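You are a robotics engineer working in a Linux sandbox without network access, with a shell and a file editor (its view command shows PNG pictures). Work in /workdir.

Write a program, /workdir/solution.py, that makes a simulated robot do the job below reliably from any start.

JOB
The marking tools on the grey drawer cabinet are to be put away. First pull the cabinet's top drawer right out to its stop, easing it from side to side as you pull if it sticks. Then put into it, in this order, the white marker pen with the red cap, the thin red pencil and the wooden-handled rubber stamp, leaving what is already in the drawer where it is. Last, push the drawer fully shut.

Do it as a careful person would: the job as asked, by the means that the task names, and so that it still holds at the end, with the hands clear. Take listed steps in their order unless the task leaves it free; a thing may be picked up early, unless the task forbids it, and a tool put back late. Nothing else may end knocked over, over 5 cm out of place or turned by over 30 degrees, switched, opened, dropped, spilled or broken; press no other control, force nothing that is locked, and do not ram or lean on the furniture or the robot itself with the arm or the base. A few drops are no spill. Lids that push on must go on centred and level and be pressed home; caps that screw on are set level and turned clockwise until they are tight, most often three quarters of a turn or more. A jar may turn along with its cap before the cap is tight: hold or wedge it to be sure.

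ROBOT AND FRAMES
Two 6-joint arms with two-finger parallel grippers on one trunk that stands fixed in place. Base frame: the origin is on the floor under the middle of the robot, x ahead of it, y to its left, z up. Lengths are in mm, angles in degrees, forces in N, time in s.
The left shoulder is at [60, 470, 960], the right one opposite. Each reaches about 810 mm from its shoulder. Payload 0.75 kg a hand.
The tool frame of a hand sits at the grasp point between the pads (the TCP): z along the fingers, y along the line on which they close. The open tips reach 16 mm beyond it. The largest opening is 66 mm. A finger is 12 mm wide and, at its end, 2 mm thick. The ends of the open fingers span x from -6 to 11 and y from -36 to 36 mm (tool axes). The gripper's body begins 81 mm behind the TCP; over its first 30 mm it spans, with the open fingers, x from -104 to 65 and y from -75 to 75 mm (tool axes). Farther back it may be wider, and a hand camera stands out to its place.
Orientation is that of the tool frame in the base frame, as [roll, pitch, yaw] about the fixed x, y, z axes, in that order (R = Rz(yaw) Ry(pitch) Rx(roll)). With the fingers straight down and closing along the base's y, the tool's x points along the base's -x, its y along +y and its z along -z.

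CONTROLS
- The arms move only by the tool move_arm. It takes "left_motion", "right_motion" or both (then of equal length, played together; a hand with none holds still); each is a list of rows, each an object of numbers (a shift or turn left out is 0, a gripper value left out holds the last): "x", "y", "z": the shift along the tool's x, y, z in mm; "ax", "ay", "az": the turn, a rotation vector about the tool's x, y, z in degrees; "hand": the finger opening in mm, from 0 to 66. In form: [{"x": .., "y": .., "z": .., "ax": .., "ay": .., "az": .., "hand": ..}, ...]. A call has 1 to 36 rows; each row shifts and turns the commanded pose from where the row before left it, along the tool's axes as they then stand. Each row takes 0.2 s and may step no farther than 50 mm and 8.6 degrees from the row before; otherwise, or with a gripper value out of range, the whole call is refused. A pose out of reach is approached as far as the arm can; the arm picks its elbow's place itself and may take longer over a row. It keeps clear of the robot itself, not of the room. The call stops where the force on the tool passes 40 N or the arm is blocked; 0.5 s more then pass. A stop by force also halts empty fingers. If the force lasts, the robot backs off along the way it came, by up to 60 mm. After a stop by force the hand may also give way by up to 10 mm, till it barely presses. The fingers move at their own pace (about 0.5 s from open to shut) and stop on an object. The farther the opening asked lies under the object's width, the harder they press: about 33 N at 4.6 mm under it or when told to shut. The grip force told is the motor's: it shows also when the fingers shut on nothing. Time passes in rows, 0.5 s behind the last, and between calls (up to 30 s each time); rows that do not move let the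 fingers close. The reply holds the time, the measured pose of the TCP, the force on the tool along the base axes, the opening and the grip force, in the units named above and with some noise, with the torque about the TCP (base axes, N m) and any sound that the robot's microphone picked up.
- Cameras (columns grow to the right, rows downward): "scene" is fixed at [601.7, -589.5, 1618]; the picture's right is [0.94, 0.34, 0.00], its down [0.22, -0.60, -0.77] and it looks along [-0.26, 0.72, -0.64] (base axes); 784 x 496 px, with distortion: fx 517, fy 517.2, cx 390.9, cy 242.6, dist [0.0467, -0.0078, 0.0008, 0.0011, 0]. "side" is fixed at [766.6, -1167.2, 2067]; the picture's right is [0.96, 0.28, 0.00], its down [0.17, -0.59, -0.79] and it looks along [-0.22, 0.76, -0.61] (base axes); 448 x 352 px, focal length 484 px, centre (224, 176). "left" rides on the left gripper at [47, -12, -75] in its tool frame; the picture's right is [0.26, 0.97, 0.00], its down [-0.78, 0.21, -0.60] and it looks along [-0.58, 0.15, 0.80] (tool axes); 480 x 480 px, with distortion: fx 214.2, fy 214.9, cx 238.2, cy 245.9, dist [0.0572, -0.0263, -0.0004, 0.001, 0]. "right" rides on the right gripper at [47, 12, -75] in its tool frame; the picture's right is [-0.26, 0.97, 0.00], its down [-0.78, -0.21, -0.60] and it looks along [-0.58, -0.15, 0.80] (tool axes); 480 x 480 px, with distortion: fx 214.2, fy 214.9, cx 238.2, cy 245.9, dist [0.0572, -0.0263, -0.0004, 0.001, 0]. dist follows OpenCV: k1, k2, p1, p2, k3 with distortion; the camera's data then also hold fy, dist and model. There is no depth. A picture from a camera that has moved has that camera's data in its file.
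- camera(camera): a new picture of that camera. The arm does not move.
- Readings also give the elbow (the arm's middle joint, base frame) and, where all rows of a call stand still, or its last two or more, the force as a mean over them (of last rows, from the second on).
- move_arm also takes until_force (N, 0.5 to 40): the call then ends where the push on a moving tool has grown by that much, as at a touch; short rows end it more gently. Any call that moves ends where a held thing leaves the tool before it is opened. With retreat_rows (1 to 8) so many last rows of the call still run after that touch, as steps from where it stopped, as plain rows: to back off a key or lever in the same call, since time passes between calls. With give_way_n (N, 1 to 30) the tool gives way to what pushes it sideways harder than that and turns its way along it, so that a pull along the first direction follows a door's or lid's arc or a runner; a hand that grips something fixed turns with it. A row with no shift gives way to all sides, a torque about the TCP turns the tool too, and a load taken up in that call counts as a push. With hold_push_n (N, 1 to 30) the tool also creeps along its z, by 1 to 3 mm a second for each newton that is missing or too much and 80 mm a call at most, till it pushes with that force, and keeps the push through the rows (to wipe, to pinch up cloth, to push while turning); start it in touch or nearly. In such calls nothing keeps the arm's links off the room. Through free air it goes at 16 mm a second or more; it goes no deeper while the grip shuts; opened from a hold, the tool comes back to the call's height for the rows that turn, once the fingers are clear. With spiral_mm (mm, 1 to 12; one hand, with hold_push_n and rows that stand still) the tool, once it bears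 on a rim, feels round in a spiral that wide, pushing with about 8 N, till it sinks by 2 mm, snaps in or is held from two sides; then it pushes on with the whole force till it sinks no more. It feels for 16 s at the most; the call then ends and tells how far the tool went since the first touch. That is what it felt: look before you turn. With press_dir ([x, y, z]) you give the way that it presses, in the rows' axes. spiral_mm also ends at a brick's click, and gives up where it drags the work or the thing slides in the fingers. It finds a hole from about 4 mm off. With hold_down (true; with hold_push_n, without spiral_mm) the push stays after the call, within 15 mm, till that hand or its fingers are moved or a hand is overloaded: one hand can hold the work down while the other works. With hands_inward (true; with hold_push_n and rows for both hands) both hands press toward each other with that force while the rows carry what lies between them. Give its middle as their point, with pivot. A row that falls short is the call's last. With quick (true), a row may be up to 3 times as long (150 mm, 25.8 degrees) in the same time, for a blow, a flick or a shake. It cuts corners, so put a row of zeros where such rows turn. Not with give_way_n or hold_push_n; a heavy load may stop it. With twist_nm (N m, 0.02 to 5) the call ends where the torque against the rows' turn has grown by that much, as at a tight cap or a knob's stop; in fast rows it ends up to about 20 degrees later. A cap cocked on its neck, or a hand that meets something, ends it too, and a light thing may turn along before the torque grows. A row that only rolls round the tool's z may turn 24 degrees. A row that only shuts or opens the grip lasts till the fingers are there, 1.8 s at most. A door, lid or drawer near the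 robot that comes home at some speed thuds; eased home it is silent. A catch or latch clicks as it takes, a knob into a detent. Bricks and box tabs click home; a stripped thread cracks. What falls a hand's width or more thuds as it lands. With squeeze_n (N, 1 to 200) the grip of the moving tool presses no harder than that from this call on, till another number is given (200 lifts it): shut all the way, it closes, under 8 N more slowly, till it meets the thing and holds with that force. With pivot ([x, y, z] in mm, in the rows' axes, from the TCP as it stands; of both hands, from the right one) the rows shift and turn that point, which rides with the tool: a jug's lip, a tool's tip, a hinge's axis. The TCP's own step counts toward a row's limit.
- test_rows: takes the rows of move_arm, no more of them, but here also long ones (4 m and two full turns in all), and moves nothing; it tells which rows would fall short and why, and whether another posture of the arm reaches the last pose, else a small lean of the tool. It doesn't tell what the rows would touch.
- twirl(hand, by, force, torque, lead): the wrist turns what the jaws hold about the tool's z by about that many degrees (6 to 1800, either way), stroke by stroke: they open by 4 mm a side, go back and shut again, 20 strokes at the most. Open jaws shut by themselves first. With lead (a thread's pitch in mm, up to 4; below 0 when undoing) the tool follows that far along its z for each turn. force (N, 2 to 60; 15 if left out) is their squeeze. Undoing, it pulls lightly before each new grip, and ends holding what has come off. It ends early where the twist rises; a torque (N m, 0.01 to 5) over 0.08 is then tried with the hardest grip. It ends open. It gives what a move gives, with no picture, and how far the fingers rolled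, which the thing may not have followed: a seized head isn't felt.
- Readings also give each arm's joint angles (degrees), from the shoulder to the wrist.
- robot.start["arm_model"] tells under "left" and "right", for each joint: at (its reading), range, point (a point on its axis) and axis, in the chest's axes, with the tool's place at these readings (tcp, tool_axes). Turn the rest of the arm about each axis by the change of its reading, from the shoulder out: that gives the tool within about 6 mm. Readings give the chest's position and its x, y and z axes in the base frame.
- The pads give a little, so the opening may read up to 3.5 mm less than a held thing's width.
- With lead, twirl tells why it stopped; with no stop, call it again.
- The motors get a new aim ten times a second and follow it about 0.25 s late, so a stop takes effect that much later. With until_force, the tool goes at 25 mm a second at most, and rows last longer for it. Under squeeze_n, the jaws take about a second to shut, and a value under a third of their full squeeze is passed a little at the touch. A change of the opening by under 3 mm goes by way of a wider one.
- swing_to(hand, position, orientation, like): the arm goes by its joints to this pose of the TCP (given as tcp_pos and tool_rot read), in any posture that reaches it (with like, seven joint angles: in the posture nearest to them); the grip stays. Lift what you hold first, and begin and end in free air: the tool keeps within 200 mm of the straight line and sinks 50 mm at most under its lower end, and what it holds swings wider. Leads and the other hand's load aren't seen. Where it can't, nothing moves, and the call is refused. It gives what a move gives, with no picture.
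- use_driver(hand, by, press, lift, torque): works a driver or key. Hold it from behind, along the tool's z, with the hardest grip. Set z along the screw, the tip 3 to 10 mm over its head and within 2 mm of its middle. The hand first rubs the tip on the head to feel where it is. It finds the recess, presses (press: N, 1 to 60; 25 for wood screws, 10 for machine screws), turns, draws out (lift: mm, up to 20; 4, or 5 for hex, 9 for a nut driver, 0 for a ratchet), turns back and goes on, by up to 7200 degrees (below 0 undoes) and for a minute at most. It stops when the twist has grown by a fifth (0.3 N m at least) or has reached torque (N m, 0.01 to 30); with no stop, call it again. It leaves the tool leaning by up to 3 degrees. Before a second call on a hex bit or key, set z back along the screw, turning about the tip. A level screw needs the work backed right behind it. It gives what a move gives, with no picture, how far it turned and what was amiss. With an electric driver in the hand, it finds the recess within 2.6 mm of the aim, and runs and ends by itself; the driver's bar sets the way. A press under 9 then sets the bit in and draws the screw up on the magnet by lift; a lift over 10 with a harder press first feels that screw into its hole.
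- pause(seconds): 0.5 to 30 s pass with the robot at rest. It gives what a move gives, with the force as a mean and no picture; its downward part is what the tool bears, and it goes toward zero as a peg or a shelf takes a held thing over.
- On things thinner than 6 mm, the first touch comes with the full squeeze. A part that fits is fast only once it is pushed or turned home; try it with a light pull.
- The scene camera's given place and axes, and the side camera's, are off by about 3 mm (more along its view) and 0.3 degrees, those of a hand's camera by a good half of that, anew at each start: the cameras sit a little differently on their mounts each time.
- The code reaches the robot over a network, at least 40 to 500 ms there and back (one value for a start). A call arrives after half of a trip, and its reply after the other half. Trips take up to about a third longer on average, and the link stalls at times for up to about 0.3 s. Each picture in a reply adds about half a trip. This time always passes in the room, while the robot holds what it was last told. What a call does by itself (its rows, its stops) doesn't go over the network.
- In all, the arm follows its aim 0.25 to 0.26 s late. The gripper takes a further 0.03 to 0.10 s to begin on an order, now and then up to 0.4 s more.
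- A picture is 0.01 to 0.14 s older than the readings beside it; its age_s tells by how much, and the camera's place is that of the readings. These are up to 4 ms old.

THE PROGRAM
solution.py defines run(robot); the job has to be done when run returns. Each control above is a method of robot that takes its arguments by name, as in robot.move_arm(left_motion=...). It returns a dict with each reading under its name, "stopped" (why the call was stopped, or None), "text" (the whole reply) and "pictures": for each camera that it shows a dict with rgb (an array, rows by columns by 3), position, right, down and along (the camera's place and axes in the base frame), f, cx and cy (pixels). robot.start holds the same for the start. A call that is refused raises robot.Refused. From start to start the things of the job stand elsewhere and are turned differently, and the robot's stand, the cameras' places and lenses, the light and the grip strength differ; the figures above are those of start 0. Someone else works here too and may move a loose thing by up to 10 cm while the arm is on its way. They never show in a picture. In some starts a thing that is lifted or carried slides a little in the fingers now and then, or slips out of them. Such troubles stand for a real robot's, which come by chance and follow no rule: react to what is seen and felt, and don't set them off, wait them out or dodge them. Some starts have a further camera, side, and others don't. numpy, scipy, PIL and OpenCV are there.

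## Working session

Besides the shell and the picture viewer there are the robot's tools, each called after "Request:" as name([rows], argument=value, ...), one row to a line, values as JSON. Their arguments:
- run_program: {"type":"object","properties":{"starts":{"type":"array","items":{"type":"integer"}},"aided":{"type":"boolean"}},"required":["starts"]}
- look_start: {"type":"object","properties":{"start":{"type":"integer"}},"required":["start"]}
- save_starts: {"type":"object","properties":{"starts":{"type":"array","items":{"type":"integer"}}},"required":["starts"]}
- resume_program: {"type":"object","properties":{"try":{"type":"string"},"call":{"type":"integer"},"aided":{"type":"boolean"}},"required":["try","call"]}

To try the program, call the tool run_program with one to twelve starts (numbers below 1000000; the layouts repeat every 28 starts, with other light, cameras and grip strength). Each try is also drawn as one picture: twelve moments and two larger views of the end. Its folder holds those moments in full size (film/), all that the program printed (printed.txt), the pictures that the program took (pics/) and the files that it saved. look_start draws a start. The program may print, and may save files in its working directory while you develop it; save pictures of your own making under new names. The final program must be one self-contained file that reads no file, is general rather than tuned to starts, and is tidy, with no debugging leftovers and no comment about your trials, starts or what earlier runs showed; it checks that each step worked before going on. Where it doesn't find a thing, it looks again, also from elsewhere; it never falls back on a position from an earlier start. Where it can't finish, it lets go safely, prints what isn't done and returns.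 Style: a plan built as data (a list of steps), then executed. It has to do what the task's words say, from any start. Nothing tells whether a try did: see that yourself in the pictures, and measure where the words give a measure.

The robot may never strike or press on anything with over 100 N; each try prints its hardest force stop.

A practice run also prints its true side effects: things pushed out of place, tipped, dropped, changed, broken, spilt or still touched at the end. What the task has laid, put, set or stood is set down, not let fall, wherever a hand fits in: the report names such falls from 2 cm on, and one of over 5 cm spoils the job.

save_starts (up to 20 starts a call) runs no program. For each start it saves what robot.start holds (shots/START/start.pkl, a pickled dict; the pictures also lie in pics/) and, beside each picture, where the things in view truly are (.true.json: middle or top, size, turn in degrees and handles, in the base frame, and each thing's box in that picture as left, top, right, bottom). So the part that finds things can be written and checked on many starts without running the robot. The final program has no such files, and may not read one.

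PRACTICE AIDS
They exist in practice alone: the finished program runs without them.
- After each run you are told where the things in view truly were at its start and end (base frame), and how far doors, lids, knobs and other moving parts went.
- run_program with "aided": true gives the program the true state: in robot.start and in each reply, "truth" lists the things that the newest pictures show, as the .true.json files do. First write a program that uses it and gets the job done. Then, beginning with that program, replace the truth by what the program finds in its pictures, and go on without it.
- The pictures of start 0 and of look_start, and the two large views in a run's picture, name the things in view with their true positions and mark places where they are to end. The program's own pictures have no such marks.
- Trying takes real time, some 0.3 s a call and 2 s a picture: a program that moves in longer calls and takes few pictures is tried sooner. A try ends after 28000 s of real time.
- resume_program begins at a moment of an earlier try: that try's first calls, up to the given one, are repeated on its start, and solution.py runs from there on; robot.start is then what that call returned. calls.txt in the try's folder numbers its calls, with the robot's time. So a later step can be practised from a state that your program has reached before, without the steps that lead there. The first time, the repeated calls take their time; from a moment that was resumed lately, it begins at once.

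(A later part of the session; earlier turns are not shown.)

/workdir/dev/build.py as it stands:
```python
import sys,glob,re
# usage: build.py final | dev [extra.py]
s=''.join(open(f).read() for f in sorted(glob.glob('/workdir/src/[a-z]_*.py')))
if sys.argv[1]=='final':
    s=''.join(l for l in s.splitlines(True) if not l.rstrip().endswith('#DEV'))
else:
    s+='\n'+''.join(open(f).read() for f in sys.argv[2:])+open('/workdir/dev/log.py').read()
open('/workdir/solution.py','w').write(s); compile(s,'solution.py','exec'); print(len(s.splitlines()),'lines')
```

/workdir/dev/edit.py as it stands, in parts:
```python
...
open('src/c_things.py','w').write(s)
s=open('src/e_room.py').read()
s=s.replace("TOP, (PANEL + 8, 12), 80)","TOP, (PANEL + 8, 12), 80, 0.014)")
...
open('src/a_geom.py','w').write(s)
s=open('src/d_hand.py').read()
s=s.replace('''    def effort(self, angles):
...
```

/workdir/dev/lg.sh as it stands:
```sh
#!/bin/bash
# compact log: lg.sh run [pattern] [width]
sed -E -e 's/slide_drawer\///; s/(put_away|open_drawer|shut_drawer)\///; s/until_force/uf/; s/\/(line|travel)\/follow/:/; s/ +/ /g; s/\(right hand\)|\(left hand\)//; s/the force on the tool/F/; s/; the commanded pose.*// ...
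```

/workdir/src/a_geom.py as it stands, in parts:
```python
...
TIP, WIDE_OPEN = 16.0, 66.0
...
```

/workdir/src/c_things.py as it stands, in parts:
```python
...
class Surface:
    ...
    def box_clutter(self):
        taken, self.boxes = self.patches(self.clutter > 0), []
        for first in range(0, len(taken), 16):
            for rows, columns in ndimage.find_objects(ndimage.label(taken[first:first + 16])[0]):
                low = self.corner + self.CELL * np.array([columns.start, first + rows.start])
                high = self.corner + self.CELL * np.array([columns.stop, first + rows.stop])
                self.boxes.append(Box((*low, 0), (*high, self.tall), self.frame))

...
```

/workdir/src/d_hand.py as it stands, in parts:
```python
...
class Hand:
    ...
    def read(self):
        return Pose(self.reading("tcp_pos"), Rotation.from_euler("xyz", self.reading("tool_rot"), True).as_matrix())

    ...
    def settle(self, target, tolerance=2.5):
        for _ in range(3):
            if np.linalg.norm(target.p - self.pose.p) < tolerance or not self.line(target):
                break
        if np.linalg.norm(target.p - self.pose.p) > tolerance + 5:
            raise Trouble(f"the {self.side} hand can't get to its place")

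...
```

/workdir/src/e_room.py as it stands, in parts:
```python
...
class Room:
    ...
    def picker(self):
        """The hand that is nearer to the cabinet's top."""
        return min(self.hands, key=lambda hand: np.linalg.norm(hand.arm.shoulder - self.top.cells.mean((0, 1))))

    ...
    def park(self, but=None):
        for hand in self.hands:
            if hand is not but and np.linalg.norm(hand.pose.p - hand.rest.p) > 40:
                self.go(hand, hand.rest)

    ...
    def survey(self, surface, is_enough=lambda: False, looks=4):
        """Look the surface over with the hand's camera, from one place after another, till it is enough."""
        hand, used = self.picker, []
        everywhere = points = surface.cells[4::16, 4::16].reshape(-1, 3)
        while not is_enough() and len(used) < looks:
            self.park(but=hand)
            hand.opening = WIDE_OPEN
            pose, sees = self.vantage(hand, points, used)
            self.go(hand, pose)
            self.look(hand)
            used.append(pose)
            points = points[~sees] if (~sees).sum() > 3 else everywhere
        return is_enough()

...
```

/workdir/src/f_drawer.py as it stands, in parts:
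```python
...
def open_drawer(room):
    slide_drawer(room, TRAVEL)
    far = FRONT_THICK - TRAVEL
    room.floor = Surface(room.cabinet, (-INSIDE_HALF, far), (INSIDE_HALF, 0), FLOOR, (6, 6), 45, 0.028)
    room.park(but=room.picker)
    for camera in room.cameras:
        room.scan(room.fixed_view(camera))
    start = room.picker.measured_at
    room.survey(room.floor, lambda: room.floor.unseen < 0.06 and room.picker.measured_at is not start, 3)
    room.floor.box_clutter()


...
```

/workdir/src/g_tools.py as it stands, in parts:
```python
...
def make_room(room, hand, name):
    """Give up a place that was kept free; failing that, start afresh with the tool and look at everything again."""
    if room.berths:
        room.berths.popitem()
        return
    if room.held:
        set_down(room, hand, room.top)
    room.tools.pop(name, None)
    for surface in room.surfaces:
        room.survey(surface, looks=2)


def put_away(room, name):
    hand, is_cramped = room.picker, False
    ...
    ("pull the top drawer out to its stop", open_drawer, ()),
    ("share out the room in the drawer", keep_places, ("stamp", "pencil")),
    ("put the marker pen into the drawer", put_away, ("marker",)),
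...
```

```bash
cd /workdir; cat dev/show.py dev/fl.py; dev/lg.sh 015_start10 . 230 | head -60
```

```text
exec(open('/workdir/dev/common.py').read())
L=loadlog(sys.argv[1]); print([v.tag for v in L])
sel=[v for v in L if not sys.argv[2:] or v.tag in sys.argv[2:] or v.tag[4:] in sys.argv[2:]]
grid([draw(v,1,.6) for v in sel],min(3,len(sel)))
# fl.py RUN... : floor maps as they grew
exec(open('/workdir/dev/common.py').read().replace('#DEV',''))
ims=[]
for run in sys.argv[1:]:
    raw=pickle.load(open(f'/workdir/runs/{run}/log.pkl','rb')); L=loadlog(run); row=[]
    idx=[i for i,e in enumerate(raw) if len(e.get('clutter',[]))==2]
    idx=idx[:3]+idx[-1:]
    for i in idx:
        e,v=raw[i],L[i]
        f=Surface(v.cab,(-INSIDE_HALF,-350),(INSIDE_HALF,0),FLOOR,(6,6),45,.028); f.clutter=e['clutter'][1].astype(float); f.box_clutter()
        im=gam(v.warp(v.rgb,f.cells),.6).astype(float); im[f.clutter>0,0]+=70; im[f.clutter==0,2]+=90; im=im.clip(0,255).astype(np.uint8)
        for n,(k,p,R) in e['tools'].items():
            sh=SHAPES[n][k]; c=Pose(p,R).place(block(sh.low,sh.high)); cv2.polylines(im,[cv2.convexHull(((f.frame.local(c)[:,:2]-f.corner)/2).astype(np.int32))],True,(255,255,0),1)
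        im=np.ascontiguousarray(np.pad(im[::-1],((2,2),(2,2),(0,0)))); im=cv2.resize(im,None,fx=1.6,fy=1.6); cv2.putText(im,run[4:]+' '+v.tag,(4,14),0,.45,(255,255,255))
        row.append(im)
    ims+=row+[row[0]*0]*(4-len(row))
grid(ims,4)
cabinet [497.4 192.4 0.] 397.04
 found marker 0 [93.8 82.3 959.] q 0.7 s 1.0 vs truth [1.4 7.9]
 found pencil 0 [-80.8 343.9 954.] q 0.45 s 1.0 vs truth [13.5 -5.7]
 found stamp 0 [-63.9 49.7 1012.] q 0.64 s 1.0 vs truth [-3.2 3.1]
 scan 1 ['marker', 'pencil', 'stamp'] [[([162.0, 262.0], [36.0, 12.0]), ([159.0, 284.0], [42.0, 32.0]), ([159.0, 316.0], [42.0, 32.0]), ([7.0, 324.0], [18.0, 16.0]), ([7.0, 338.0], [18.0, 12.0]), ([159.0, 348.0], [42.0, 32.0]), ([
 found marker 0 [93.8 81.3 959.] q 0.82 s 1.0 vs truth [0.9 7.1]
 found pencil 0 [-78. 342.7 954.] q 0.81 s 0.48 vs truth [10.5 -5.1]
 found stamp 0 [-64.8 49.7 1012.] q 0.69 s 1.0 vs truth [-4. 2.6]
 scan 2 ['marker', 'pencil', 'stamp'] [[([162.0, 252.0], [36.0, 32.0]), ([159.0, 284.0], [42.0, 32.0]), ([159.0, 316.0], [42.0, 32.0]), ([159.0, 348.0], [42.0, 32.0]), ([162.0, 380.0], [36.0, 32.0]), ([158.0, 412.0], [44.0, 32.0])
>>> done: find the cabinet and the tools
stroke right [-39.2 -32.5 873.7] [0.4 0.9 -0.2] 365.0 15.09
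 30.8 l park/go/travel n0 [320.3 268.3 1119.5] lag [0.3 0.5 0.8] F [-3.8 2.2 -0.9] w 66.0 dr 0.0
 32.7 l go: n6 [289.6 469.2 1157.1] lag [-5.2 1.7 4.3] F [10.3 0.1 7.2] w 66.0 dr 0.0
 33.5 r take_handle/go/travel n0 [300.1 -470. 1157.7] lag [0.4 0. 1.] F [-0.1 0. 3.] w 66.0 dr 0.0
 41.2 r go: n35 [417.2 64.7 872.1] lag [-0.9 2.3 2.8] F [0.9 -0.8 4.1] w 36.1 dr 0.0
 look3 r err [0. 0. 0. 0. 0. 0.] chg [17.7 -14.1 -0.8 0.2 1.1 -4.9 0.] sd [1.8 0.9 0.8 0.2 0.1 0.4 4.] 163 0.77 0.0
 43.0 r settle: n4 [441.7 119.1 875.7] lag [-1.2 4.6 10.6] F [-9.6 -15.4 6.4] w 36.1 dr 0.0 miss [-0.7 -0. 5.6]
 44.1 r settle: n2 [441.1 119.6 874.4] lag [-2.4 2.8 32.7] F [8.3 12.4 -6.8] w 36.1 dr 0.0 miss [-0.1 -0.5 6.9]
 44.9 r settle: n1 [439.8 118.7 873.4] lag [-1.2 3.3 40.1] F [13.5 17.6 -10.4] w 36.1 dr 0.0 miss [1.2 0.4 7.9]
>>> drawer: the right hand can't get to its place
 46.0 r leave_handle n2 [439.4 118.4 872.9] lag [1.9 2.8 29.] F [6.8 10.5 -7.6] w 36.1 dr 0.0
 47.0 r leave_handle/set_opening n2 [439.4 118.3 872.9] lag [1.9 2.9 29.] F [6.5 10.4 -7.5] w 36.1 dr 0.0
 48.6 r leave_handle: n5 [428.7 88.2 877.8] lag [2.4 3. 36.7] F [9.6 15.8 -9.6] w 36.1 dr 0.0 miss [-0.7 2.9 0.4]
 50.1 r leave_handle: n4 [409.5 41.7 889.5] lag [2.8 2.7 30.9] F [10.2 11.5 -11.3] w 36.1 dr 0.0 miss [0.3 1.1 -2.9]
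 look4 r err [17.7 -14.1 -0.8 0.2 1.1 -4.9] chg [1.4 0.7 -0.2 0.1 -0.1 0. 0.] sd [1.4 0.8 0.9 0.3 0.1 0.3 4.] 158 0.87 0.0
stroke right [-29.1 -37.1 873.7] [0.4 0.9 -0.2] 365.0 15.14
 57.6 r go: n2 [422.7 70.4 898.5] lag [1.8 3.8 8.7] F [-8.4 -12.8 4.9] w 36.1 dr 0.0
 look5 r err [19. -13.3 -0.9 0.3 1. -4.8] chg [0.2 -1. -0.5 -0.1 0.3 0.2 0.] sd [1.4 0.8 0.7 0.3 0.1 0.3 4.] 161 0.86 0.0
 59.4 r settle: n3 [448.3 116.3 883.] lag [0.2 4.1 9.9] F [-9.9 -15.3 5.3] w 36.1 dr 0.0 miss [0.1 -0.6 -1.7]
 look6 r err [19.1 -14.3 -1.4 0.2 1.3 -4.6] chg [1.1 -0.4 0.2 0.3 0.4 0.1 0.] sd [1.4 0.5 0.4 0.2 0.1 0.3 4.] 147 0.74 0.0
 60.8 r settle: n1 [457.5 133.6 878.2] lag [-0.3 3.9 10.4] F [-9.5 -16.5 6.2] w 36.1 dr 0.0 miss [-0.3 -0.2 -0.3]
 62.2 r take_handle: n4 [468.7 156. 873.2] lag [-0.8 3.1 11.2] F [-11.1 -19.3 6.9] w 36.1 dr 0.0 miss [-0.4 -0.6 0.4]
 63.5 r take_handle/set_opening n2 [468.5 156.5 872.7] lag [-0.6 2.6 11.7] F [-10.2 -14.7 8.3] w 7.8 dr 0.0
 66.7 r stroke/haul n13 [467.9 89.6 871.7] lag [2.2 -0.9 21.5] F [12.7 18.6 -5.4] w 7.8 dr 67.7 out 66.9 3.18
 69.9 r stroke/haul n13 [468.2 20.7 870.8] lag [1.8 -2. 20.] F [12.5 15.3 -6.3] w 7.8 dr 137.7 out 135.8 4.22
 73.2 r stroke/haul n13 [469.2 -49.3 870.] lag [1.4 -2. 18.4] F [11.1 13. -8.] w 7.8 dr 208.1 out 205.8 4.01
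 76.4 r stroke/haul n13 [470.2 -117.6 869.1] lag [1.8 -3.7 17.] F [11.3 11.4 -3.2] w 7.8 dr 276.8 out 274.1 5.35
 79.6 r stroke/haul n13 [471.8 -186.5 868.6] lag [1.5 -4.8 15.2] F [12.3 8.4 -4.4] w 7.8 dr 345.4 out 343.0 5.9
 81.1 r stroke/haul n4 [471.9 -197.7 868.1] lag [3.4 -6.6 13.8] F [7.9 7.9 -1.4] w 7.8 dr 356.3 out 354.2 7.59
 82.1 r stroke/haul n2 [471.8 -201.9 868.] lag [3.6 -5.4 13.1] F [4.3 6.8 0.6] w 7.8 dr 360.3 out 358.4 6.35
 83.1 r stroke/haul n2 [471.6 -205.5 867.9] lag [3.7 -4.8 13.] F [2.6 6.3 0.4] w 7.8 dr 363.8 out 362.0 5.71
 84.3 r stroke/haul n2 [471.5 -207. 868.2] lag [3.6 -6.3 12.6] F [6.2 11.8 -1.4] w 7.8 dr 365.0 out 363.5 7.19
 85.3 r stroke/haul n2 [471.3 -207.1 868.2] lag [3.7 -9.2 12.8] F [11.8 19.2 -1.2] w 7.8 dr 365.0 out 363.6 10.08
 86.4 r stroke/haul n2 [471. -207.4 868.3] lag [3.8 -11.9 12.7] F [18.1 26.6 -2.7] w 7.8 dr 365.0 out 363.9 12.77
 87.4 r leave_handle n2 [471.6 -206.8 868.1] lag [2.9 0.3 13.] F [-4.3 -1.1 -1.4] w 7.8 dr 365.0
 88.6 r leave_handle/set_opening n2 [471.9 -206.3 868.3] lag [2.6 -0.2 12.8] F [-0.3 -0.3 -2.7] w 35.9 dr 365.0
 90.2 r leave_handle: n5 [459.2 -232. 873.1] lag [2.4 -2. 18.] F [8.8 3.3 -12.] w 35.9 dr 365.0 miss [0.5 -1.3 -0.]
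 91.7 r leave_handle: n4 [439.1 -276.5 882.1] lag [1.5 -2.3 14.8] F [8.6 2. -11.8] w 35.9 dr 365.0 miss [-0.2 -0.5 -1.3]
 look7 r err [19.5 -14.2 -1.2 0.5 1.6 -4.3] chg [8.3 -8.1 4.5 -0.1 -1.1 -4.2 -2.3] sd [1.8 3.4 0.5 0.2 0.1 0.3 3.] 170 0.87 0.76
 99.5 r go: n32 [286.9 -470.8 1162.9] lag [-5.3 -2.7 9.6] F [3.7 -0.2 -6.9] w 35.9 dr 365.0
 found marker 0 [93.8 81.3 959.] q 0.8 s 1.0 vs truth [0.9 7.1]
 found pencil 0 [-77.2 342.5 954.] q 0.8 s 1.0 vs truth [9.7 -5.1]
 found stamp 0 [-65. 49.8 1012.] q 0.69 s 1.0 vs truth [-4.2 2.6]
 scan 8 ['marker', 'pencil', 'stamp'] [[([162.0, 252.0], [36.0, 32.0]), ([159.0, 284.0], [42.0, 32.0]), ([159.0, 316.0], [42.0, 32.0]), ([159.0, 348.0], [42.0, 32.0]), ([162.0, 380.0], [36.0, 32.0]), ([158.0, 412.0], [44.0, 32.0])
 found marker 0 [93.6 82.2 959.] q 0.67 s 1.0 vs truth [1.3 8.]
 found pencil 0 [-80.8 344.2 954.] q 0.5 s 1.0 vs truth [13.6 -6.]
 found stamp 0 [-64.5 50.1 1012.] q 0.65 s 1.0 vs truth [-4. 3.1]
 scan 9 ['marker', 'pencil', 'stamp'] [[([162.0, 252.0], [36.0, 32.0]), ([159.0, 284.0], [42.0, 32.0]), ([159.0, 316.0], [42.0, 32.0]), ([7.0, 324.0], [18.0, 16.0]), ([7.0, 339.0], [18.0, 14.0]), ([159.0, 348.0], [42.0, 32.0]), ([
 107.4 l go: n20 [436.1 169.3 1059.8] lag [0.4 -4.4 2.] F [0.8 1.2 5.7] w 66.0 dr 365.0
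 look10 l err [0. 0. 0. 0. 0. 0.] chg [1.8 9.7 5.5 -1.7 0.6 -0.7 -0.3] sd [1.1 0.3 0.5 0.1 0.2 0.1 0.9] 267 0.9 0.87
```

```bash
cd /workdir; cat dev/edit.py; python - <<'E'
import re
def sub(f,a,b):
    s=open(f).read(); assert s.count(a)==1,(f,a,s.count(a)); open(f,'w').write(s.replace(a,b))
sub('src/d_hand.py',"""        for _ in range(3):
            if np.linalg.norm(target.p""","""        for _ in range(6):
            if np.linalg.norm(target.p""")
sub('src/e_room.py',"""            hand.opening = WIDE_OPEN
            pose, sees""","""            if not self.held:
                hand.opening = WIDE_OPEN
            pose, sees""")
E
python dev/build.py dev; python dev/show.py 015_start15 1 2 14
```

```text
s=open('src/c_things.py').read()
s=s.replace('''    def __init__(self, cabinet, low, high, level, border, tall):
        self.frame, self.level, self.tall = cabinet.shifted(UP * level), level, tall
''','''    def __init__(self, cabinet, low, high, level, border, tall, shading):
        self.frame, self.level = cabinet.shifted(UP * level), level
        self.tall, self.shading = tall, shading     # height allowed for clutter; edge strength allowed for shadows
''')
a=s.index('        rough = (edges >'); 
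s=s[:a]+'''        rough = edges > self.shading + 2.4 * np.percentile(edges[visible], 25)
        rough |= np.hypot(blur(a, 1.5), blur(b, 1.5)) > 0.12
        self.clutter[visible] = (0.6 * self.clutter + np.where(self.patches(rough & visible), 1.2, -1))[visible]

    def patches(self, mask):
        """The mask with its holes filled, and without its specks and slivers."""
        mask = ndimage.binary_opening(ndimage.binary_fill_holes(mask), np.ones((4, 4)))
        labels = ndimage.label(mask)[0]
        return mask & (np.bincount(labels.ravel())[labels] * self.CELL ** 2 > 350)

    @property
    def is_known(self):
        return (self.clutter == 0).mean() < 0.12

    def box_clutter(self):
        taken, self.boxes = self.patches(self.clutter > 0), []
        for first in range(0, len(taken), 16):
            for rows, columns in ndimage.find_objects(ndimage.label(taken[first:first + 16])[0]):
                low = self.corner + self.CELL * np.array([columns.start, first + rows.start])
                high = self.corner + self.CELL * np.array([columns.stop, first + rows.stop])
                self.boxes.append(Box((*low, 0), (*high, self.tall), self.frame))

    def spare(self, points, tools):
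        """How far each point lies, seen from above, from the tools and from all that hasn't shown bare."""
        def cell(places):
            return (self.frame.local(places)[..., :2] - self.corner) / self.CELL + 1

        bare = np.pad((self.clutter != 0) & ~self.patches(self.clutter > 0), 1).astype(np.uint8)
        for tool in tools:
            if tool.pose.p[2] < self.level + 80:
                outline = tool.pose.place(block(np.subtract(tool.shape.low, 6), np.add(tool.shape.high, 6)))
                cv2.fillConvexPoly(bare, cv2.convexHull(np.rint(cell(outline)).astype(np.int32)), 0)
        return View.sample(cv2.distanceTransform(bare, cv2.DIST_L2, 5) * self.CELL, cell(points))
'''
open('src/c_things.py','w').write(s)
s=open('src/e_room.py').read()
s=s.replace("TOP, (PANEL + 8, 12), 80)","TOP, (PANEL + 8, 12), 80, 0.014)")
s=s.replace('''    def fixtures(self, out, but=None):''','''    def fixtures(self, out, but=None):''')
open('src/e_room.py','w').write(s)
s=open('src/f_drawer.py').read()
s=s.replace("FLOOR, (6, 6), 45)","FLOOR, (6, 6), 45, 0.028)")
open('src/f_drawer.py','w').write(s)
s=open('src/g_tools.py').read()
a=s.index('def plan_grasp'); b=s.index('def aim_at')
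s=s[:a]+'''def rising_above(boxes, level):
    return [box for box in boxes if box.frame.p[2] + box.half[2] > level + 1]


def resting_places(room, name, shape, surface):
    """Poses of a tool on bare parts of a surface, and their merit: clear of all, yet leaving room for more."""
    spots = surface.cells[::5, ::5].reshape(-1, 3) + UP * (shape.height - 1)
    spot, yaw = options(range(len(spots)), range(0, 360, 15))
    rests = Pose(spots[spot.astype(int)], turn(np.outer(yaw, UP)) @ room.cabinet.R)
    outline = shape.outline()
    outline = np.vstack([outline[outline[:, 2] == shape.low[2]], [(0, side * (shape.opening / 2 + 4), 0) for side in (-1, 1)]])
    spare = surface.spare(rests.place(outline), [tool for other, tool in room.tools.items() if other != name])
    gap = spare.min(1)
    return rests[gap > 3], (np.minimum(gap, 14) - 0.3 * spare.mean(1))[gap > 3]


def plan_place(room, hand, name, held, surface, rests, start):
    """The best pose of the hand to rest the held tool in, and its score (None if there is none)."""
    (rests, merit), rolls = rests, (0,) if held.shape.upright else (0, -10, 10, -18, 18)
    rest, roll = options(range(len(merit)), rolls)
    rest = rest.astype(int)
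    poses = rests[rest] @ Pose(np.zeros(3), turn(np.outer(roll, [1, 0, 0]))) @ held.pose.inverse()
    slack = np.minimum(hand.arm.slack(poses), hand.arm.slack(over_top(poses, surface)))
    askew = np.degrees(np.arcsin(np.abs(poses.R[:, 2, 1])))
    score = merit[rest] + 0.7 * np.minimum(slack, 12) - askew / 3 - hand.effort(hand.arm.angles(poses), start) / 200
    solids = rising_above(room.solids(hand, name), surface.level)
    beside = [box for box in solids if box not in surface.boxes]
    best = (None, -np.inf)
    order = np.argsort(-score)
    order = order[(slack > -5)[order] & (askew < 19)[order]]
    for batch in np.split(order, range(400, len(order), 400)):
        if len(batch) == 0 or score[batch[0]] + 22 < best[1]:
            break
        gap = np.minimum(clearance(poses[batch].place(finger_points(held.shape.opening)), beside, 25) + 6,
                         hand.arm.clearance(hand.arm.angles(poses[batch]), GRIPPER_BODY, solids))
        total = np.where(gap > 9, score[batch] + np.minimum(gap, 22), -np.inf)
        if total.max() > best[1]:
            best = (poses[batch[np.argmax(total)]], total.max())
    return best


def over_top(pose, surface):
    """The pose lifted from a surface till what the hand holds clears the cabinet's top."""
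    return pose.shifted(UP * (TOP + 30 - surface.level))


def plan_grasp(room, hand, name):
    """The hand's pose for a grip that is easy to get to and that lets the tool be set down in the drawer."""
    tool = room.tools[name]
    grips, awkward = tool_grips(tool.shape)
    poses = tool.pose @ grips
    slack = np.minimum(hand.arm.slack(poses), hand.arm.slack(raised(poses, HOVER)) + 3)
    poses, slack, awkward = poses[slack > -8], slack[slack > -8], awkward[slack > -8]
    solids = room.solids(hand, name)
    beside, gap = rising_above(solids, room.surface_under(tool).level), np.full(len(slack), np.inf)
    for way in (raised(poses, height) for height in (0, 30, 60, HOVER)):
        gap = np.minimum.reduce([gap, clearance(way.place(finger_points(tool.shape.opening)), beside),
                                 hand.arm.clearance(hand.arm.angles(way), GRIPPER_BODY, [*solids, tool.box()]) - 6])
    angles = hand.arm.angles(poses)
    score = np.minimum(gap, 16) + 0.6 * np.minimum(slack, 12) - awkward - hand.effort(angles) / 200
    order = np.argsort(-score)
    order = order[gap[order] > 2]
    best_of_each_lean = np.sort(np.unique(np.rint(poses.R[order, 2, 0] * 10), return_index=True)[1])
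    rests, plans = resting_places(room, name, tool.shape, room.floor), []
    for k in order[best_of_each_lean][:9]:
        held = replace(tool, pose=poses[k].inverse() @ tool.pose)
        plans.append((score[k] + plan_place(room, hand, name, held, room.floor, rests, angles[k])[1], k))
    total, k = max(plans, default=(-np.inf, None))
    if np.isinf(total):
        raise Trouble(f"no way to grip the {name} and set it down")
    note("grasp", name, tool.pose.local(poses[k].p), poses[k].R[:, 2], "gap", gap[k], "slack", slack[k], "awk", awkward[k], total)  #DEV
    return poses[k]


'''+s[b:]
a=s.index('def plan_place(room, hand, surface)'); b=s.index('def set_down')
s=s[:a]+s[b:]
s=s.replace('''    place, drop = plan_place(room, hand, surface)
    room.go(hand, place.shifted(UP * drop), pace=22)
''','''    rests = resting_places(room, name, tool.shape, surface)
    place = plan_place(room, hand, name, tool, surface, rests, hand.angles)[0]
    if place is None:
        raise Trouble(f"no room for the {name}")
    note("place", room.cabinet.local((place @ tool.pose).p), place.R[:, 2], turn_vector((room.cabinet.inverse() @ place @ tool.pose).R), "slack", hand.arm.slack(place))  #DEV
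    room.go(hand, over_top(place, surface), pace=22)
''')
s=s.replace("hand.line(place.shifted(UP * drop), 20)","hand.line(over_top(place, surface), 20)")
open('src/g_tools.py','w').write(s)
s=open('src/a_geom.py').read()
s=s.replace("import dataclass\n","import dataclass, replace\n")
open('src/a_geom.py','w').write(s)
s=open('src/d_hand.py').read()
s=s.replace('''    def effort(self, angles):
        """Roughly how far the hand sweeps on its way to these joint angles."""
        return np.linalg.norm((angles - self.angles) * JOINT_LEVER, axis=-1)''','''    def effort(self, angles, start=None):
        """Roughly how far the hand sweeps on its way to these joint angles."""
        return np.linalg.norm((angles - (self.angles if start is None else start)) * JOINT_LEVER, axis=-1)''')
open('src/d_hand.py','w').write(s)
1771 lines
['look1', 'look2', 'look3', 'look4', 'look5', 'look6', 'look7', 'look8', 'look9', 'look10', 'look11', 'look12', 'look13', 'look14', 'look15', 'look16', 'look17', 'look18', 'look19', 'look20', 'look21', 'look22', 'look23', 'look24', 'look25', 'look26', 'look27', 'look28', 'look29', 'look30']
```

View /workdir/dev/a.png

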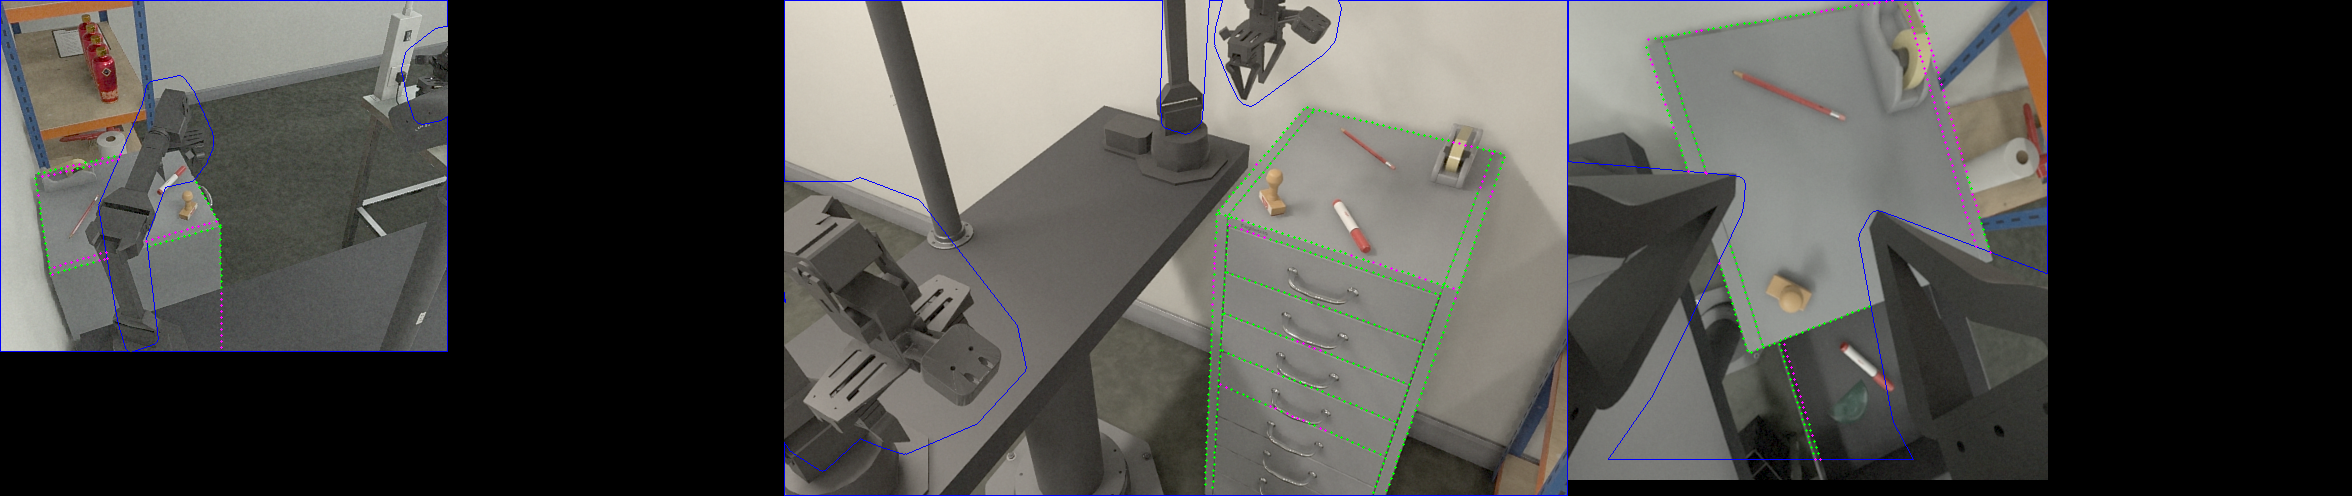

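```bash
cd /workdir; python - <<'E'
def sub(f,a,b):
    s=open(f).read(); assert s.count(a)==1,(f,a,s.count(a)); open(f,'w').write(s.replace(a,b))
sub('src/f_drawer.py',"""FLOOR, (6, 6), 45, 0.028)
    room.park(but=room.picker)
""","""FLOOR, (6, 6), 45, 0.028)


def take_stock(room):
    \"\"\"See what lies on the cabinet and in the open drawer, from afar and from close by.\"\"\"
    room.park(but=room.picker)
""")
sub('src/f_drawer.py',"""    start = room.picker.measured_at
    room.survey(room.floor, lambda: room.floor.unseen < 0.06 and room.picker.measured_at is not start, 3)
    room.floor.box_clutter()
""","""    for surface in room.surfaces:
        room.survey(surface, looks=1)
    room.survey(room.floor, lambda: room.floor.unseen < 0.06, 3)
    room.floor.box_clutter()
""")
sub('src/g_tools.py',"""    ("share out""","""    ("look at the top and into the drawer", take_stock, ()),
    ("share out""")
E
python dev/build.py dev
```

```text
1777 lines
```

Request:
run_program(starts=[44,46,47,48,49,50], aided=false)

```text
start 44: the program ran to its end; ended at 277 s after 136 calls; force stops 1, the hardest at 40 N; side effects: none; picture: runs/016_start44/film.png
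truly, at the start (base frame, mm): top decal cabinet drawer middle [500.0, 317.0, 855.0], slid to 0.0 (shut 0.0, open 365.0); marker pen middle [556.0, 244.0, 959.0], turned 15.0 degrees; pencil middle [541.0, 505.0, 954.0], turned 83.0 degrees; rubber stamp middle [453.0, 387.0, 988.0], turned -1.0 degrees; second decal cabinet drawer middle [500.0, 317.0, 742.0], slid to 0.0 (shut 0.0, open 365.0); tape dispenser middle [684.0, 500.0, 986.0], turned -90.0 degrees
truly, at the end (base frame, mm): top decal cabinet drawer middle [500.0, 317.0, 855.0], slid to 0.4 (shut 0.0, open 365.0); marker pen middle [494.0, 433.0, 837.0], turned -60.0 degrees; pencil middle [422.0, 426.0, 832.0], turned 134.0 degrees; rubber stamp middle [386.0, 385.0, 867.0], turned -134.0 degrees; measuring jug middle [310.0, -760.0, 952.0], turned -130.0 degrees; large rubber squeegee middle [424.0, 327.0, 831.0], turned -70.0 degrees; kettle switch middle [416.0, -792.0, 918.0], turned to 0.0 degrees (shut 0.0, open 14.0); kettle middle [515.0, -803.0, 994.0], turned -110.0 degrees; tape dispenser middle [684.0, 500.0, 986.0], turned -90.0 degrees
truly, parts that move: top decal cabinet drawer slides from 0 (shut) to 365 (open) mm: 0 at the start, 0 to 365 on the way, 0.4 at the end; second decal cabinet drawer slides from 0 (shut) to 365 (open) mm: 0 at the start, 0 to 0 on the way, 0 at the end; third decal cabinet drawer slides from 0 (shut) to 365 (open) mm: 0 at the start, 0 to 0 on the way, 0 at the end; fourth decal cabinet drawer slides from 0 (shut) to 365 (open) mm: 0 at the start, 0 to 0 on the way, 0 at the end; kettle lid turns from 0 (shut) to 82 (open) degrees: -0 at the start, -0 to -0 on the way, -0 at the end; kettle switch turns from 0 (shut) to 14 (open) degrees: 0 at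 the start, 0 to 0 on the way, 0 at the end
done: find the cabinet and the tools
done: pull the top drawer out to its stop
done: look at the top and into the drawer
done: share out the room in the drawer
done: put the marker pen into the drawer
done: put the pencil into the drawer
done: put the rubber stamp into the drawer
done: push the drawer shut

start 46: the program ran to its end; ended at 323 s after 143 calls; force stops 1, the hardest at 40 N; side effects: none; picture: runs/016_start46/film.png
truly, at the start (base frame, mm): top decal cabinet drawer middle [450.0, 317.0, 855.0], slid to 0.0 (shut 0.0, open 365.0); marker pen middle [558.0, 241.0, 959.0], turned 94.0 degrees; pencil middle [373.0, 273.0, 954.0], turned 1.0 degrees; rubber stamp middle [418.0, 324.0, 988.0], turned -79.0 degrees; measuring jug middle [260.0, -760.0, 952.0], turned -130.0 degrees; kettle lid middle [475.0, -777.0, 1095.0], turned to -0.0 degrees (shut 0.0, open 82.0); kettle switch middle [366.0, -792.0, 918.0], turned to 0.0 degrees (shut 0.0, open 14.0); kettle middle [465.0, -803.0, 994.0], turned -110.0 degrees; second decal cabinet drawer middle [450.0, 317.0, 742.0], slid to 0.0 (shut 0.0, open 365.0); kettle base middle [476.0, -773.0, 891.0], turned -110.0 degrees
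truly, at the end (base frame, mm): top decal cabinet drawer middle [450.0, 317.0, 855.0], slid to 0.0 (shut 0.0, open 365.0); marker pen middle [474.0, 424.0, 837.0], turned 90.0 degrees; pencil middle [364.0, 425.0, 832.0], turned -47.0 degrees; rubber stamp middle [374.0, 495.0, 867.0], turned 27.0 degrees; measuring jug middle [260.0, -760.0, 952.0], turned -130.0 degrees; kettle lid middle [475.0, -777.0, 1095.0], turned to -0.0 degrees (shut 0.0, open 82.0); large rubber squeegee middle [374.0, 328.0, 831.0], turned -70.0 degrees; tape dispenser middle [632.0, 500.0, 986.0], turned -90.0 degrees; kettle switch middle [366.0, -792.0, 918.0], turned to 0.0 degrees (shut 0.0, open 14.0); kettle middle [465.0, -803.0, 994.0], turned -110.0 degrees; magnifying glass middle [530.0, 372.0, 837.0], turned -90.0 degrees; kettle base middle [476.0, -773.0, 891.0], turned -110.0 degrees
truly, parts that move: top decal cabinet drawer slides from 0 (shut) to 365 (open) mm: 0 at the start, 0 to 365 on the way, 0 at the end; kettle lid turns from 0 (shut) to 82 (open) degrees: -0 at the start, -0 to -0 on the way, -0 at the end; kettle switch turns from 0 (shut) to 14 (open) degrees: 0 at the start, 0 to 0 on the way, 0 at the end; second decal cabinet drawer slides from 0 (shut) to 365 (open) mm: 0 at the start, 0 to 0 on the way, 0 at the end; third decal cabinet drawer slides from 0 (shut) to 365 (open) mm: 0 at the start, 0 to 0 on the way, 0 at the end; fourth decal cabinet drawer slides from 0 (shut) to 365 (open) mm: 0 at the start, 0 to 0 on the way, 0 at the end
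done: find the cabinet and the tools
done: pull the top drawer out to its stop
done: look at the top and into the drawer
done: share out the room in the drawer
done: put the marker pen into the drawer
done: put the pencil into the drawer
done: put the rubber stamp into the drawer
done: push the drawer shut

start 47: the program ran to its end; ended at 305 s after 133 calls; force stops 1, the hardest at 40 N; side effects: none; picture: runs/016_start47/film.png
truly, at the start (base frame, mm): top decal cabinet drawer middle [450.0, 317.0, 855.0], slid to 0.0 (shut 0.0, open 365.0); marker pen middle [518.0, 380.0, 959.0], turned 9.0 degrees; pencil middle [479.0, 491.0, 954.0], turned -7.0 degrees; rubber stamp middle [312.0, 223.0, 988.0], turned -132.0 degrees; measuring jug middle [260.0, -760.0, 952.0], turned -130.0 degrees; kettle lid middle [475.0, -777.0, 1095.0], turned to -0.0 degrees (shut 0.0, open 82.0); kettle switch middle [366.0, -792.0, 918.0], turned to 0.0 degrees (shut 0.0, open 14.0); second decal cabinet drawer middle [450.0, 317.0, 742.0], slid to 0.0 (shut 0.0, open 365.0); kettle middle [465.0, -803.0, 994.0], turned -110.0 degrees; tape dispenser middle [634.0, 500.0, 986.0], turned -90.0 degrees; kettle base middle [476.0, -773.0, 891.0], turned -110.0 degrees
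truly, at the end (base frame, mm): top decal cabinet drawer middle [450.0, 317.0, 855.0], slid to -0.0 (shut 0.0, open 365.0); marker pen middle [456.0, 430.0, 837.0], turned -60.0 degrees; pencil middle [368.0, 460.0, 832.0], turned -46.0 degrees; rubber stamp middle [355.0, 407.0, 867.0], turned 138.0 degrees; measuring jug middle [260.0, -760.0, 952.0], turned -130.0 degrees; large rubber squeegee middle [374.0, 328.0, 831.0], turned -70.0 degrees; tape dispenser middle [634.0, 500.0, 986.0], turned -90.0 degrees; kettle switch middle [366.0, -792.0, 918.0], turned to 0.0 degrees (shut 0.0, open 14.0); kettle middle [465.0, -803.0, 994.0], turned -110.0 degrees; magnifying glass middle [530.0, 372.0, 837.0], turned -90.0 degrees; kettle base middle [476.0, -773.0, 891.0], turned -110.0 degrees
truly, parts that move: top decal cabinet drawer slides from 0 (shut) to 365 (open) mm: 0 at the start, 0 to 365 on the way, -0 at the end; kettle lid turns from 0 (shut) to 82 (open) degrees: -0 at the start, -0 to -0 on the way, -0 at the end; kettle switch turns from 0 (shut) to 14 (open) degrees: 0 at the start, 0 to 0 on the way, 0 at the end; second decal cabinet drawer slides from 0 (shut) to 365 (open) mm: 0 at the start, 0 to 0 on the way, 0 at the end; third decal cabinet drawer slides from 0 (shut) to 365 (open) mm: 0 at the start, 0 to 0 on the way, 0 at the end; fourth decal cabinet drawer slides from 0 (shut) to 365 (open) mm: 0 at the start, 0 to 0 on the way, 0 at the end
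done: find the cabinet and the tools
done: pull the top drawer out to its stop
done: look at the top and into the drawer
done: share out the room in the drawer
done: put the marker pen into the drawer
done: put the pencil into the drawer
done: put the rubber stamp into the drawer
done: push the drawer shut

start 48: the program ran to its end; ended at 295 s after 139 calls; force stops 1, the hardest at 40 N; side effects: none; picture: runs/016_start48/film.png
truly, at the start (base frame, mm): top decal cabinet drawer middle [450.0, 317.0, 855.0], slid to 0.0 (shut 0.0, open 365.0); marker pen middle [402.0, 221.0, 959.0], turned -13.0 degrees; pencil middle [404.0, 498.0, 954.0], turned -63.0 degrees; rubber stamp middle [307.0, 441.0, 988.0], turned -171.0 degrees; measuring jug middle [260.0, -760.0, 952.0], turned -130.0 degrees; kettle lid middle [475.0, -777.0, 1095.0], turned to -0.0 degrees (shut 0.0, open 82.0); tape dispenser middle [580.0, 541.0, 986.0], turned -90.0 degrees; second decal cabinet drawer middle [450.0, 317.0, 742.0], slid to 0.0 (shut 0.0, open 365.0); kettle switch middle [366.0, -792.0, 918.0], turned to 0.0 degrees (shut 0.0, open 14.0); kettle middle [465.0, -803.0, 994.0], turned -110.0 degrees; kettle base middle [476.0, -773.0, 891.0], turned -110.0 degrees
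truly, at the end (base frame, mm): top decal cabinet drawer middle [450.0, 317.0, 855.0], slid to -0.0 (shut 0.0, open 365.0); marker pen middle [376.0, 444.0, 837.0], turned 14.0 degrees; pencil middle [450.0, 318.0, 832.0], turned 103.0 degrees; rubber stamp middle [337.0, 384.0, 867.0], turned 178.0 degrees; measuring jug middle [260.0, -760.0, 952.0], turned -130.0 degrees; tape dispenser middle [580.0, 541.0, 986.0], turned -90.0 degrees; kettle lid middle [475.0, -777.0, 1095.0], turned to -0.0 degrees (shut 0.0, open 82.0); large rubber squeegee middle [374.0, 328.0, 831.0], turned -70.0 degrees; kettle switch middle [366.0, -792.0, 918.0], turned to 0.0 degrees (shut 0.0, open 14.0); kettle middle [465.0, -803.0, 994.0], turned -110.0 degrees; magnifying glass middle [530.0, 372.0, 837.0], turned -90.0 degrees
truly, parts that move: top decal cabinet drawer slides from 0 (shut) to 365 (open) mm: 0 at the start, 0 to 365 on the way, -0 at the end; kettle lid turns from 0 (shut) to 82 (open) degrees: -0 at the start, -0 to -0 on the way, -0 at the end; second decal cabinet drawer slides from 0 (shut) to 365 (open) mm: 0 at the start, 0 to 0 on the way, 0 at the end; kettle switch turns from 0 (shut) to 14 (open) degrees: 0 at the start, 0 to 0 on the way, 0 at the end; third decal cabinet drawer slides from 0 (shut) to 365 (open) mm: 0 at the start, 0 to 0 on the way, 0 at the end; fourth decal cabinet drawer slides from 0 (shut) to 365 (open) mm: 0 at the start, 0 to 0 on the way, 0 at the end
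done: find the cabinet and the tools
done: pull the top drawer out to its stop
done: look at the top and into the drawer
done: share out the room in the drawer
done: put the marker pen into the drawer
done: put the pencil into the drawer
done: put the rubber stamp into the drawer
done: push the drawer shut

start 49: the program ran to its end; ended at 297 s after 135 calls; force stops 1, the hardest at 40 N; side effects: none; picture: runs/016_start49/film.png
truly, at the start (base frame, mm): top decal cabinet drawer middle [500.0, 317.0, 855.0], slid to 0.0 (shut 0.0, open 365.0); marker pen middle [499.0, 350.0, 959.0], turned -134.0 degrees; pencil middle [375.0, 522.0, 954.0], turned -139.0 degrees; rubber stamp middle [340.0, 411.0, 988.0], turned 72.0 degrees; measuring jug middle [310.0, -760.0, 952.0], turned -130.0 degrees; kettle lid middle [525.0, -777.0, 1095.0], turned to -0.0 degrees (shut 0.0, open 82.0); kettle switch middle [416.0, -792.0, 918.0], turned to 0.0 degrees (shut 0.0, open 14.0); kettle middle [515.0, -803.0, 994.0], turned -110.0 degrees
truly, at the end (base frame, mm): top decal cabinet drawer middle [500.0, 317.0, 855.0], slid to -0.0 (shut 0.0, open 365.0); marker pen middle [508.0, 432.0, 837.0], turned 121.0 degrees; pencil middle [442.0, 440.0, 832.0], turned -60.0 degrees; rubber stamp middle [361.0, 457.0, 867.0], turned -90.0 degrees; measuring jug middle [310.0, -760.0, 952.0], turned -130.0 degrees; kettle lid middle [525.0, -777.0, 1095.0], turned to -0.0 degrees (shut 0.0, open 82.0); large rubber squeegee middle [424.0, 328.0, 831.0], turned -70.0 degrees; kettle switch middle [416.0, -792.0, 918.0], turned to 0.0 degrees (shut 0.0, open 14.0); tape dispenser middle [654.0, 500.0, 986.0], turned -90.0 degrees; kettle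 middle [515.0, -803.0, 994.0], turned -110.0 degrees
truly, parts that move: top decal cabinet drawer slides from 0 (shut) to 365 (open) mm: 0 at the start, 0 to 365 on the way, -0 at the end; kettle lid turns from 0 (shut) to 82 (open) degrees: -0 at the start, -0 to -0 on the way, -0 at the end; kettle switch turns from 0 (shut) to 14 (open) degrees: 0 at the start, 0 to 0 on the way, 0 at the end; second decal cabinet drawer slides from 0 (shut) to 365 (open) mm: 0 at the start, 0 to 0 on the way, 0 at the end; third decal cabinet drawer slides from 0 (shut) to 365 (open) mm: 0 at the start, 0 to 0 on the way, 0 at the end; fourth decal cabinet drawer slides from 0 (shut) to 365 (open) mm: 0 at the start, 0 to 0 on the way, 0 at the end
done: find the cabinet and the tools
done: pull the top drawer out to its stop
done: look at the top and into the drawer
done: share out the room in the drawer
done: put the marker pen into the drawer
done: put the pencil into the drawer
done: put the rubber stamp into the drawer
done: push the drawer shut

start 50: the program ran to its end; ended at 271 s after 141 calls; force stops 1, the hardest at 40 N; side effects: none; picture: runs/016_start50/film.png
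truly, at the start (base frame, mm): top decal cabinet drawer middle [500.0, 317.0, 855.0], slid to 0.0 (shut 0.0, open 365.0); marker pen middle [538.0, 224.0, 959.0], turned -16.0 degrees; pencil middle [498.0, 358.0, 954.0], turned -164.0 degrees; rubber stamp middle [407.0, 254.0, 988.0], turned -139.0 degrees; second decal cabinet drawer middle [500.0, 317.0, 742.0], slid to 0.0 (shut 0.0, open 365.0)
truly, at the end (base frame, mm): top decal cabinet drawer middle [500.0, 317.0, 855.0], slid to -0.0 (shut 0.0, open 365.0); marker pen middle [493.0, 435.0, 837.0], turned -45.0 degrees; pencil middle [440.0, 409.0, 832.0], turned 136.0 degrees; rubber stamp middle [388.0, 403.0, 867.0], turned 132.0 degrees; measuring jug middle [310.0, -760.0, 952.0], turned -130.0 degrees; large rubber squeegee middle [424.0, 328.0, 831.0], turned -70.0 degrees; tape dispenser middle [630.0, 464.0, 986.0], turned -90.0 degrees; kettle switch middle [416.0, -792.0, 918.0], turned to 0.0 degrees (shut 0.0, open 14.0); kettle middle [515.0, -803.0, 994.0], turned -110.0 degrees
truly, parts that move: top decal cabinet drawer slides from 0 (shut) to 365 (open) mm: 0 at the start, 0 to 365 on the way, -0 at the end; second decal cabinet drawer slides from 0 (shut) to 365 (open) mm: 0 at the start, 0 to 0 on the way, 0 at the end; third decal cabinet drawer slides from 0 (shut) to 365 (open) mm: 0 at the start, 0 to 0 on the way, 0 at the end; fourth decal cabinet drawer slides from 0 (shut) to 365 (open) mm: 0 at the start, 0 to 0 on the way, 0 at the end; kettle switch turns from 0 (shut) to 14 (open) degrees: 0 at the start, 0 to 0 on the way, 0 at the end
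done: find the cabinet and the tools
done: pull the top drawer out to its stop
done: look at the top and into the drawer
done: share out the room in the drawer
done: put the marker pen into the drawer
done: put the pencil into the drawer
done: put the rubber stamp into the drawer
done: push the drawer shut
```

```bash
cd /workdir; dev/br.sh 016_start44 016_start46 016_start47 016_start48 016_start49 016_start50 2>/dev/null
```

```text
== 016_start44
 |0s L0
 stroke r 365.0 w9.4 |77.0s L3
 |102.9s L5
stamp [0.2 0.3 -0.9] gap 32.22 slack 26.42 awk 1.67 59.57pencil [0. 0.2 -1.] gap 12.47 slack 17.31 awk 1.74 53.12 |102.9s L5
marker [0.3 0.1 -0.9] gap 33.95 slack 24.26 awk 1.33 58.15 T6.8 w15.5 place [-4. -114. 837.] T3.9 |146.9s L10
pencil [-0. -0.2 -1.] gap 12.06 slack 17.08 awk 3.88 47.53 T1.7 w5.9 place [-84. -114. 832.] T3.1 |185.4s L15
stamp [-0.1 0.1 -1.] gap 36.0 slack 12.46 awk 0.83 58.94 w24.2 place [-114. -164. 890.] T-3.2 |219.9s L20
 stroke r 0.0 w8.3 <265.1 slide_drawer stopped in row 2 (right hand): F 40 N> |270.5s L23
== 016_start46
 |35.8s L1
 stroke r 365.0 w7.6 |103.9s L4
 |125.5s L6
stamp [0. 0. -1.] gap 34.67 slack 13.64 awk 0.0 61.05pencil [0.3 0. -0.9] gap 7.14 slack 25.52 awk 1.33 45.95 |125.5s L6
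marker [0. -0.5 -0.9] gap 25.48 slack 18.5 awk 2.0 56.96 T2.6 w15.7 place [26. -124. 837.] T0.7 |177.5s L11
pencil [0. 0. -1.] gap 4.2 slack 32.46 awk 0.0 47.36 T-10.2 w6.2 place [-84. -124. 832.] T-2.2 |223.5s L16
stamp [0. 0. -1.] gap 36.0 slack 19.82 awk 0.0 62.36 w25.8 place [-74. -54. 890.] T1. |260.8s L21
 stroke r 0.0 w7.6 <309.2 slide_drawer stopped in row 2 (right hand): F 40 N> |315.8s L24
== 016_start47
 |0s L0
 stroke r 365.0 w7.3 |80.3s L3
 |106.9s L5
stamp [-0.2 0. -1.] gap 35.17 slack 16.41 awk 0.83 58.97pencil [0. 0. -1.] gap 18.0 slack 30.06 awk 0.0 57.35 |106.9s L5
marker [0.2 0. -1.] gap 36.0 slack 40.47 awk 0.67 57.72 T0.8 w15.7 place [6. -114. 837.] T4.1 |157.1s L10
pencil [0. 0. -1.] gap 18.0 slack 29.95 awk 0.0 57.51 T0. w6.2 place [-74. -94. 832.] T3.3 |198.0s L15
stamp [0. 0. -1.] gap 36.0 slack 26.75 awk 0.0 62.2 w24.6 place [-94. -144. 890.] T-4.4 |236.1s L20
 stroke r 0.0 w7.0 <288.8 slide_drawer stopped in row 2 (right hand): F 40 N> |294.9s L23
== 016_start48
 |0s L0
 stroke r 365.0 w7.2 |77.5s L3
 |98.6s L5
stamp [0. 0. -1.] gap 36.0 slack 14.93 awk 0.0 59.27pencil [-0.2 0.3 -0.9] gap 19.75 slack 20.05 awk 3.48 56.57 |98.6s L5
marker [0. 0. -1.] gap 36.0 slack 34.19 awk 0.0 59.66 T0.2 w15.5 place [-74. -104. 837.] T3.9 |138.1s L10
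pencil [-0.2 0.4 -0.9] gap 18.01 slack 13.3 awk 3.07 56.86 T-0.7 w6.0 place [6. -214. 832.] T4.4 |196.9s L15
stamp [0. 0. -1.] gap 22.41 slack 27.61 awk 0.0 59.6 w23.0 place [-114. -164. 890.] T-3.3 |234.1s L20
 stroke r 0.0 w7.5 <280.5 slide_drawer stopped in row 2 (right hand): F 40 N> |286.0s L23
== 016_start49
 |0s L0
 stroke r 365.0 w8.1 |80.0s L3
 |102.0s L5
stamp [0. 0. -1.] gap 36.0 slack 26.79 awk 0.0 60.25pencil [-0.1 -0.1 -1.] gap 19.61 slack 12.58 awk 0.67 56.71 |102.0s L5
marker [0.2 0.2 -0.9] gap 33.95 slack 38.63 awk 1.33 57.57 T-1.6 w15.9 place [6. -114. 837.] T0.4 |148.1s L10
pencil [-0.1 -0.1 -1.] gap 17.99 slack 12.55 awk 0.67 55.3 T0.9 w6.2 place [-54. -114. 832.] T0.2 |191.5s L15
stamp [0. 0. -1.] gap 36.0 slack 26.56 awk 0.0 59.63 w25.5 place [-134. -94. 890.] T2.3 |229.9s L20
 stroke r 0.0 w8.5 <281.8 slide_drawer stopped in row 2 (right hand): F 40 N> |287.6s L23
== 016_start50
 |0s L0
 stroke r 365.0 w7.7 |76.0s L3
 |104.1s L5
stamp [0. -0.2 -1.] gap 36.0 slack 34.44 awk 0.83 60.23pencil [0. 0. -1.] gap 19.47 slack 30.78 awk 0.0 59.63 |104.1s L5
marker [0.3 -0.1 -0.9] gap 18.43 slack 37.47 awk 2.33 57.77 T2.6 w15.6 place [-4. -114. 837.] T0.8 |146.4s L10
pencil [0.2 0. -1.] gap 21.88 slack 42.31 awk 0.67 56.7 T-0.8 w6.0 place [-64. -134. 832.] T1.1 |185.5s L15
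stamp [0. 0.2 -1.] gap 33.81 slack 16.26 awk 0.83 62.01 w24.2 place [-114. -144. 890.] T-3.8 |217.9s L20
 stroke r 0.0 w7.9 <260.0 slide_drawer stopped in row 2 (right hand): F 40 N> |265.1s L23
```

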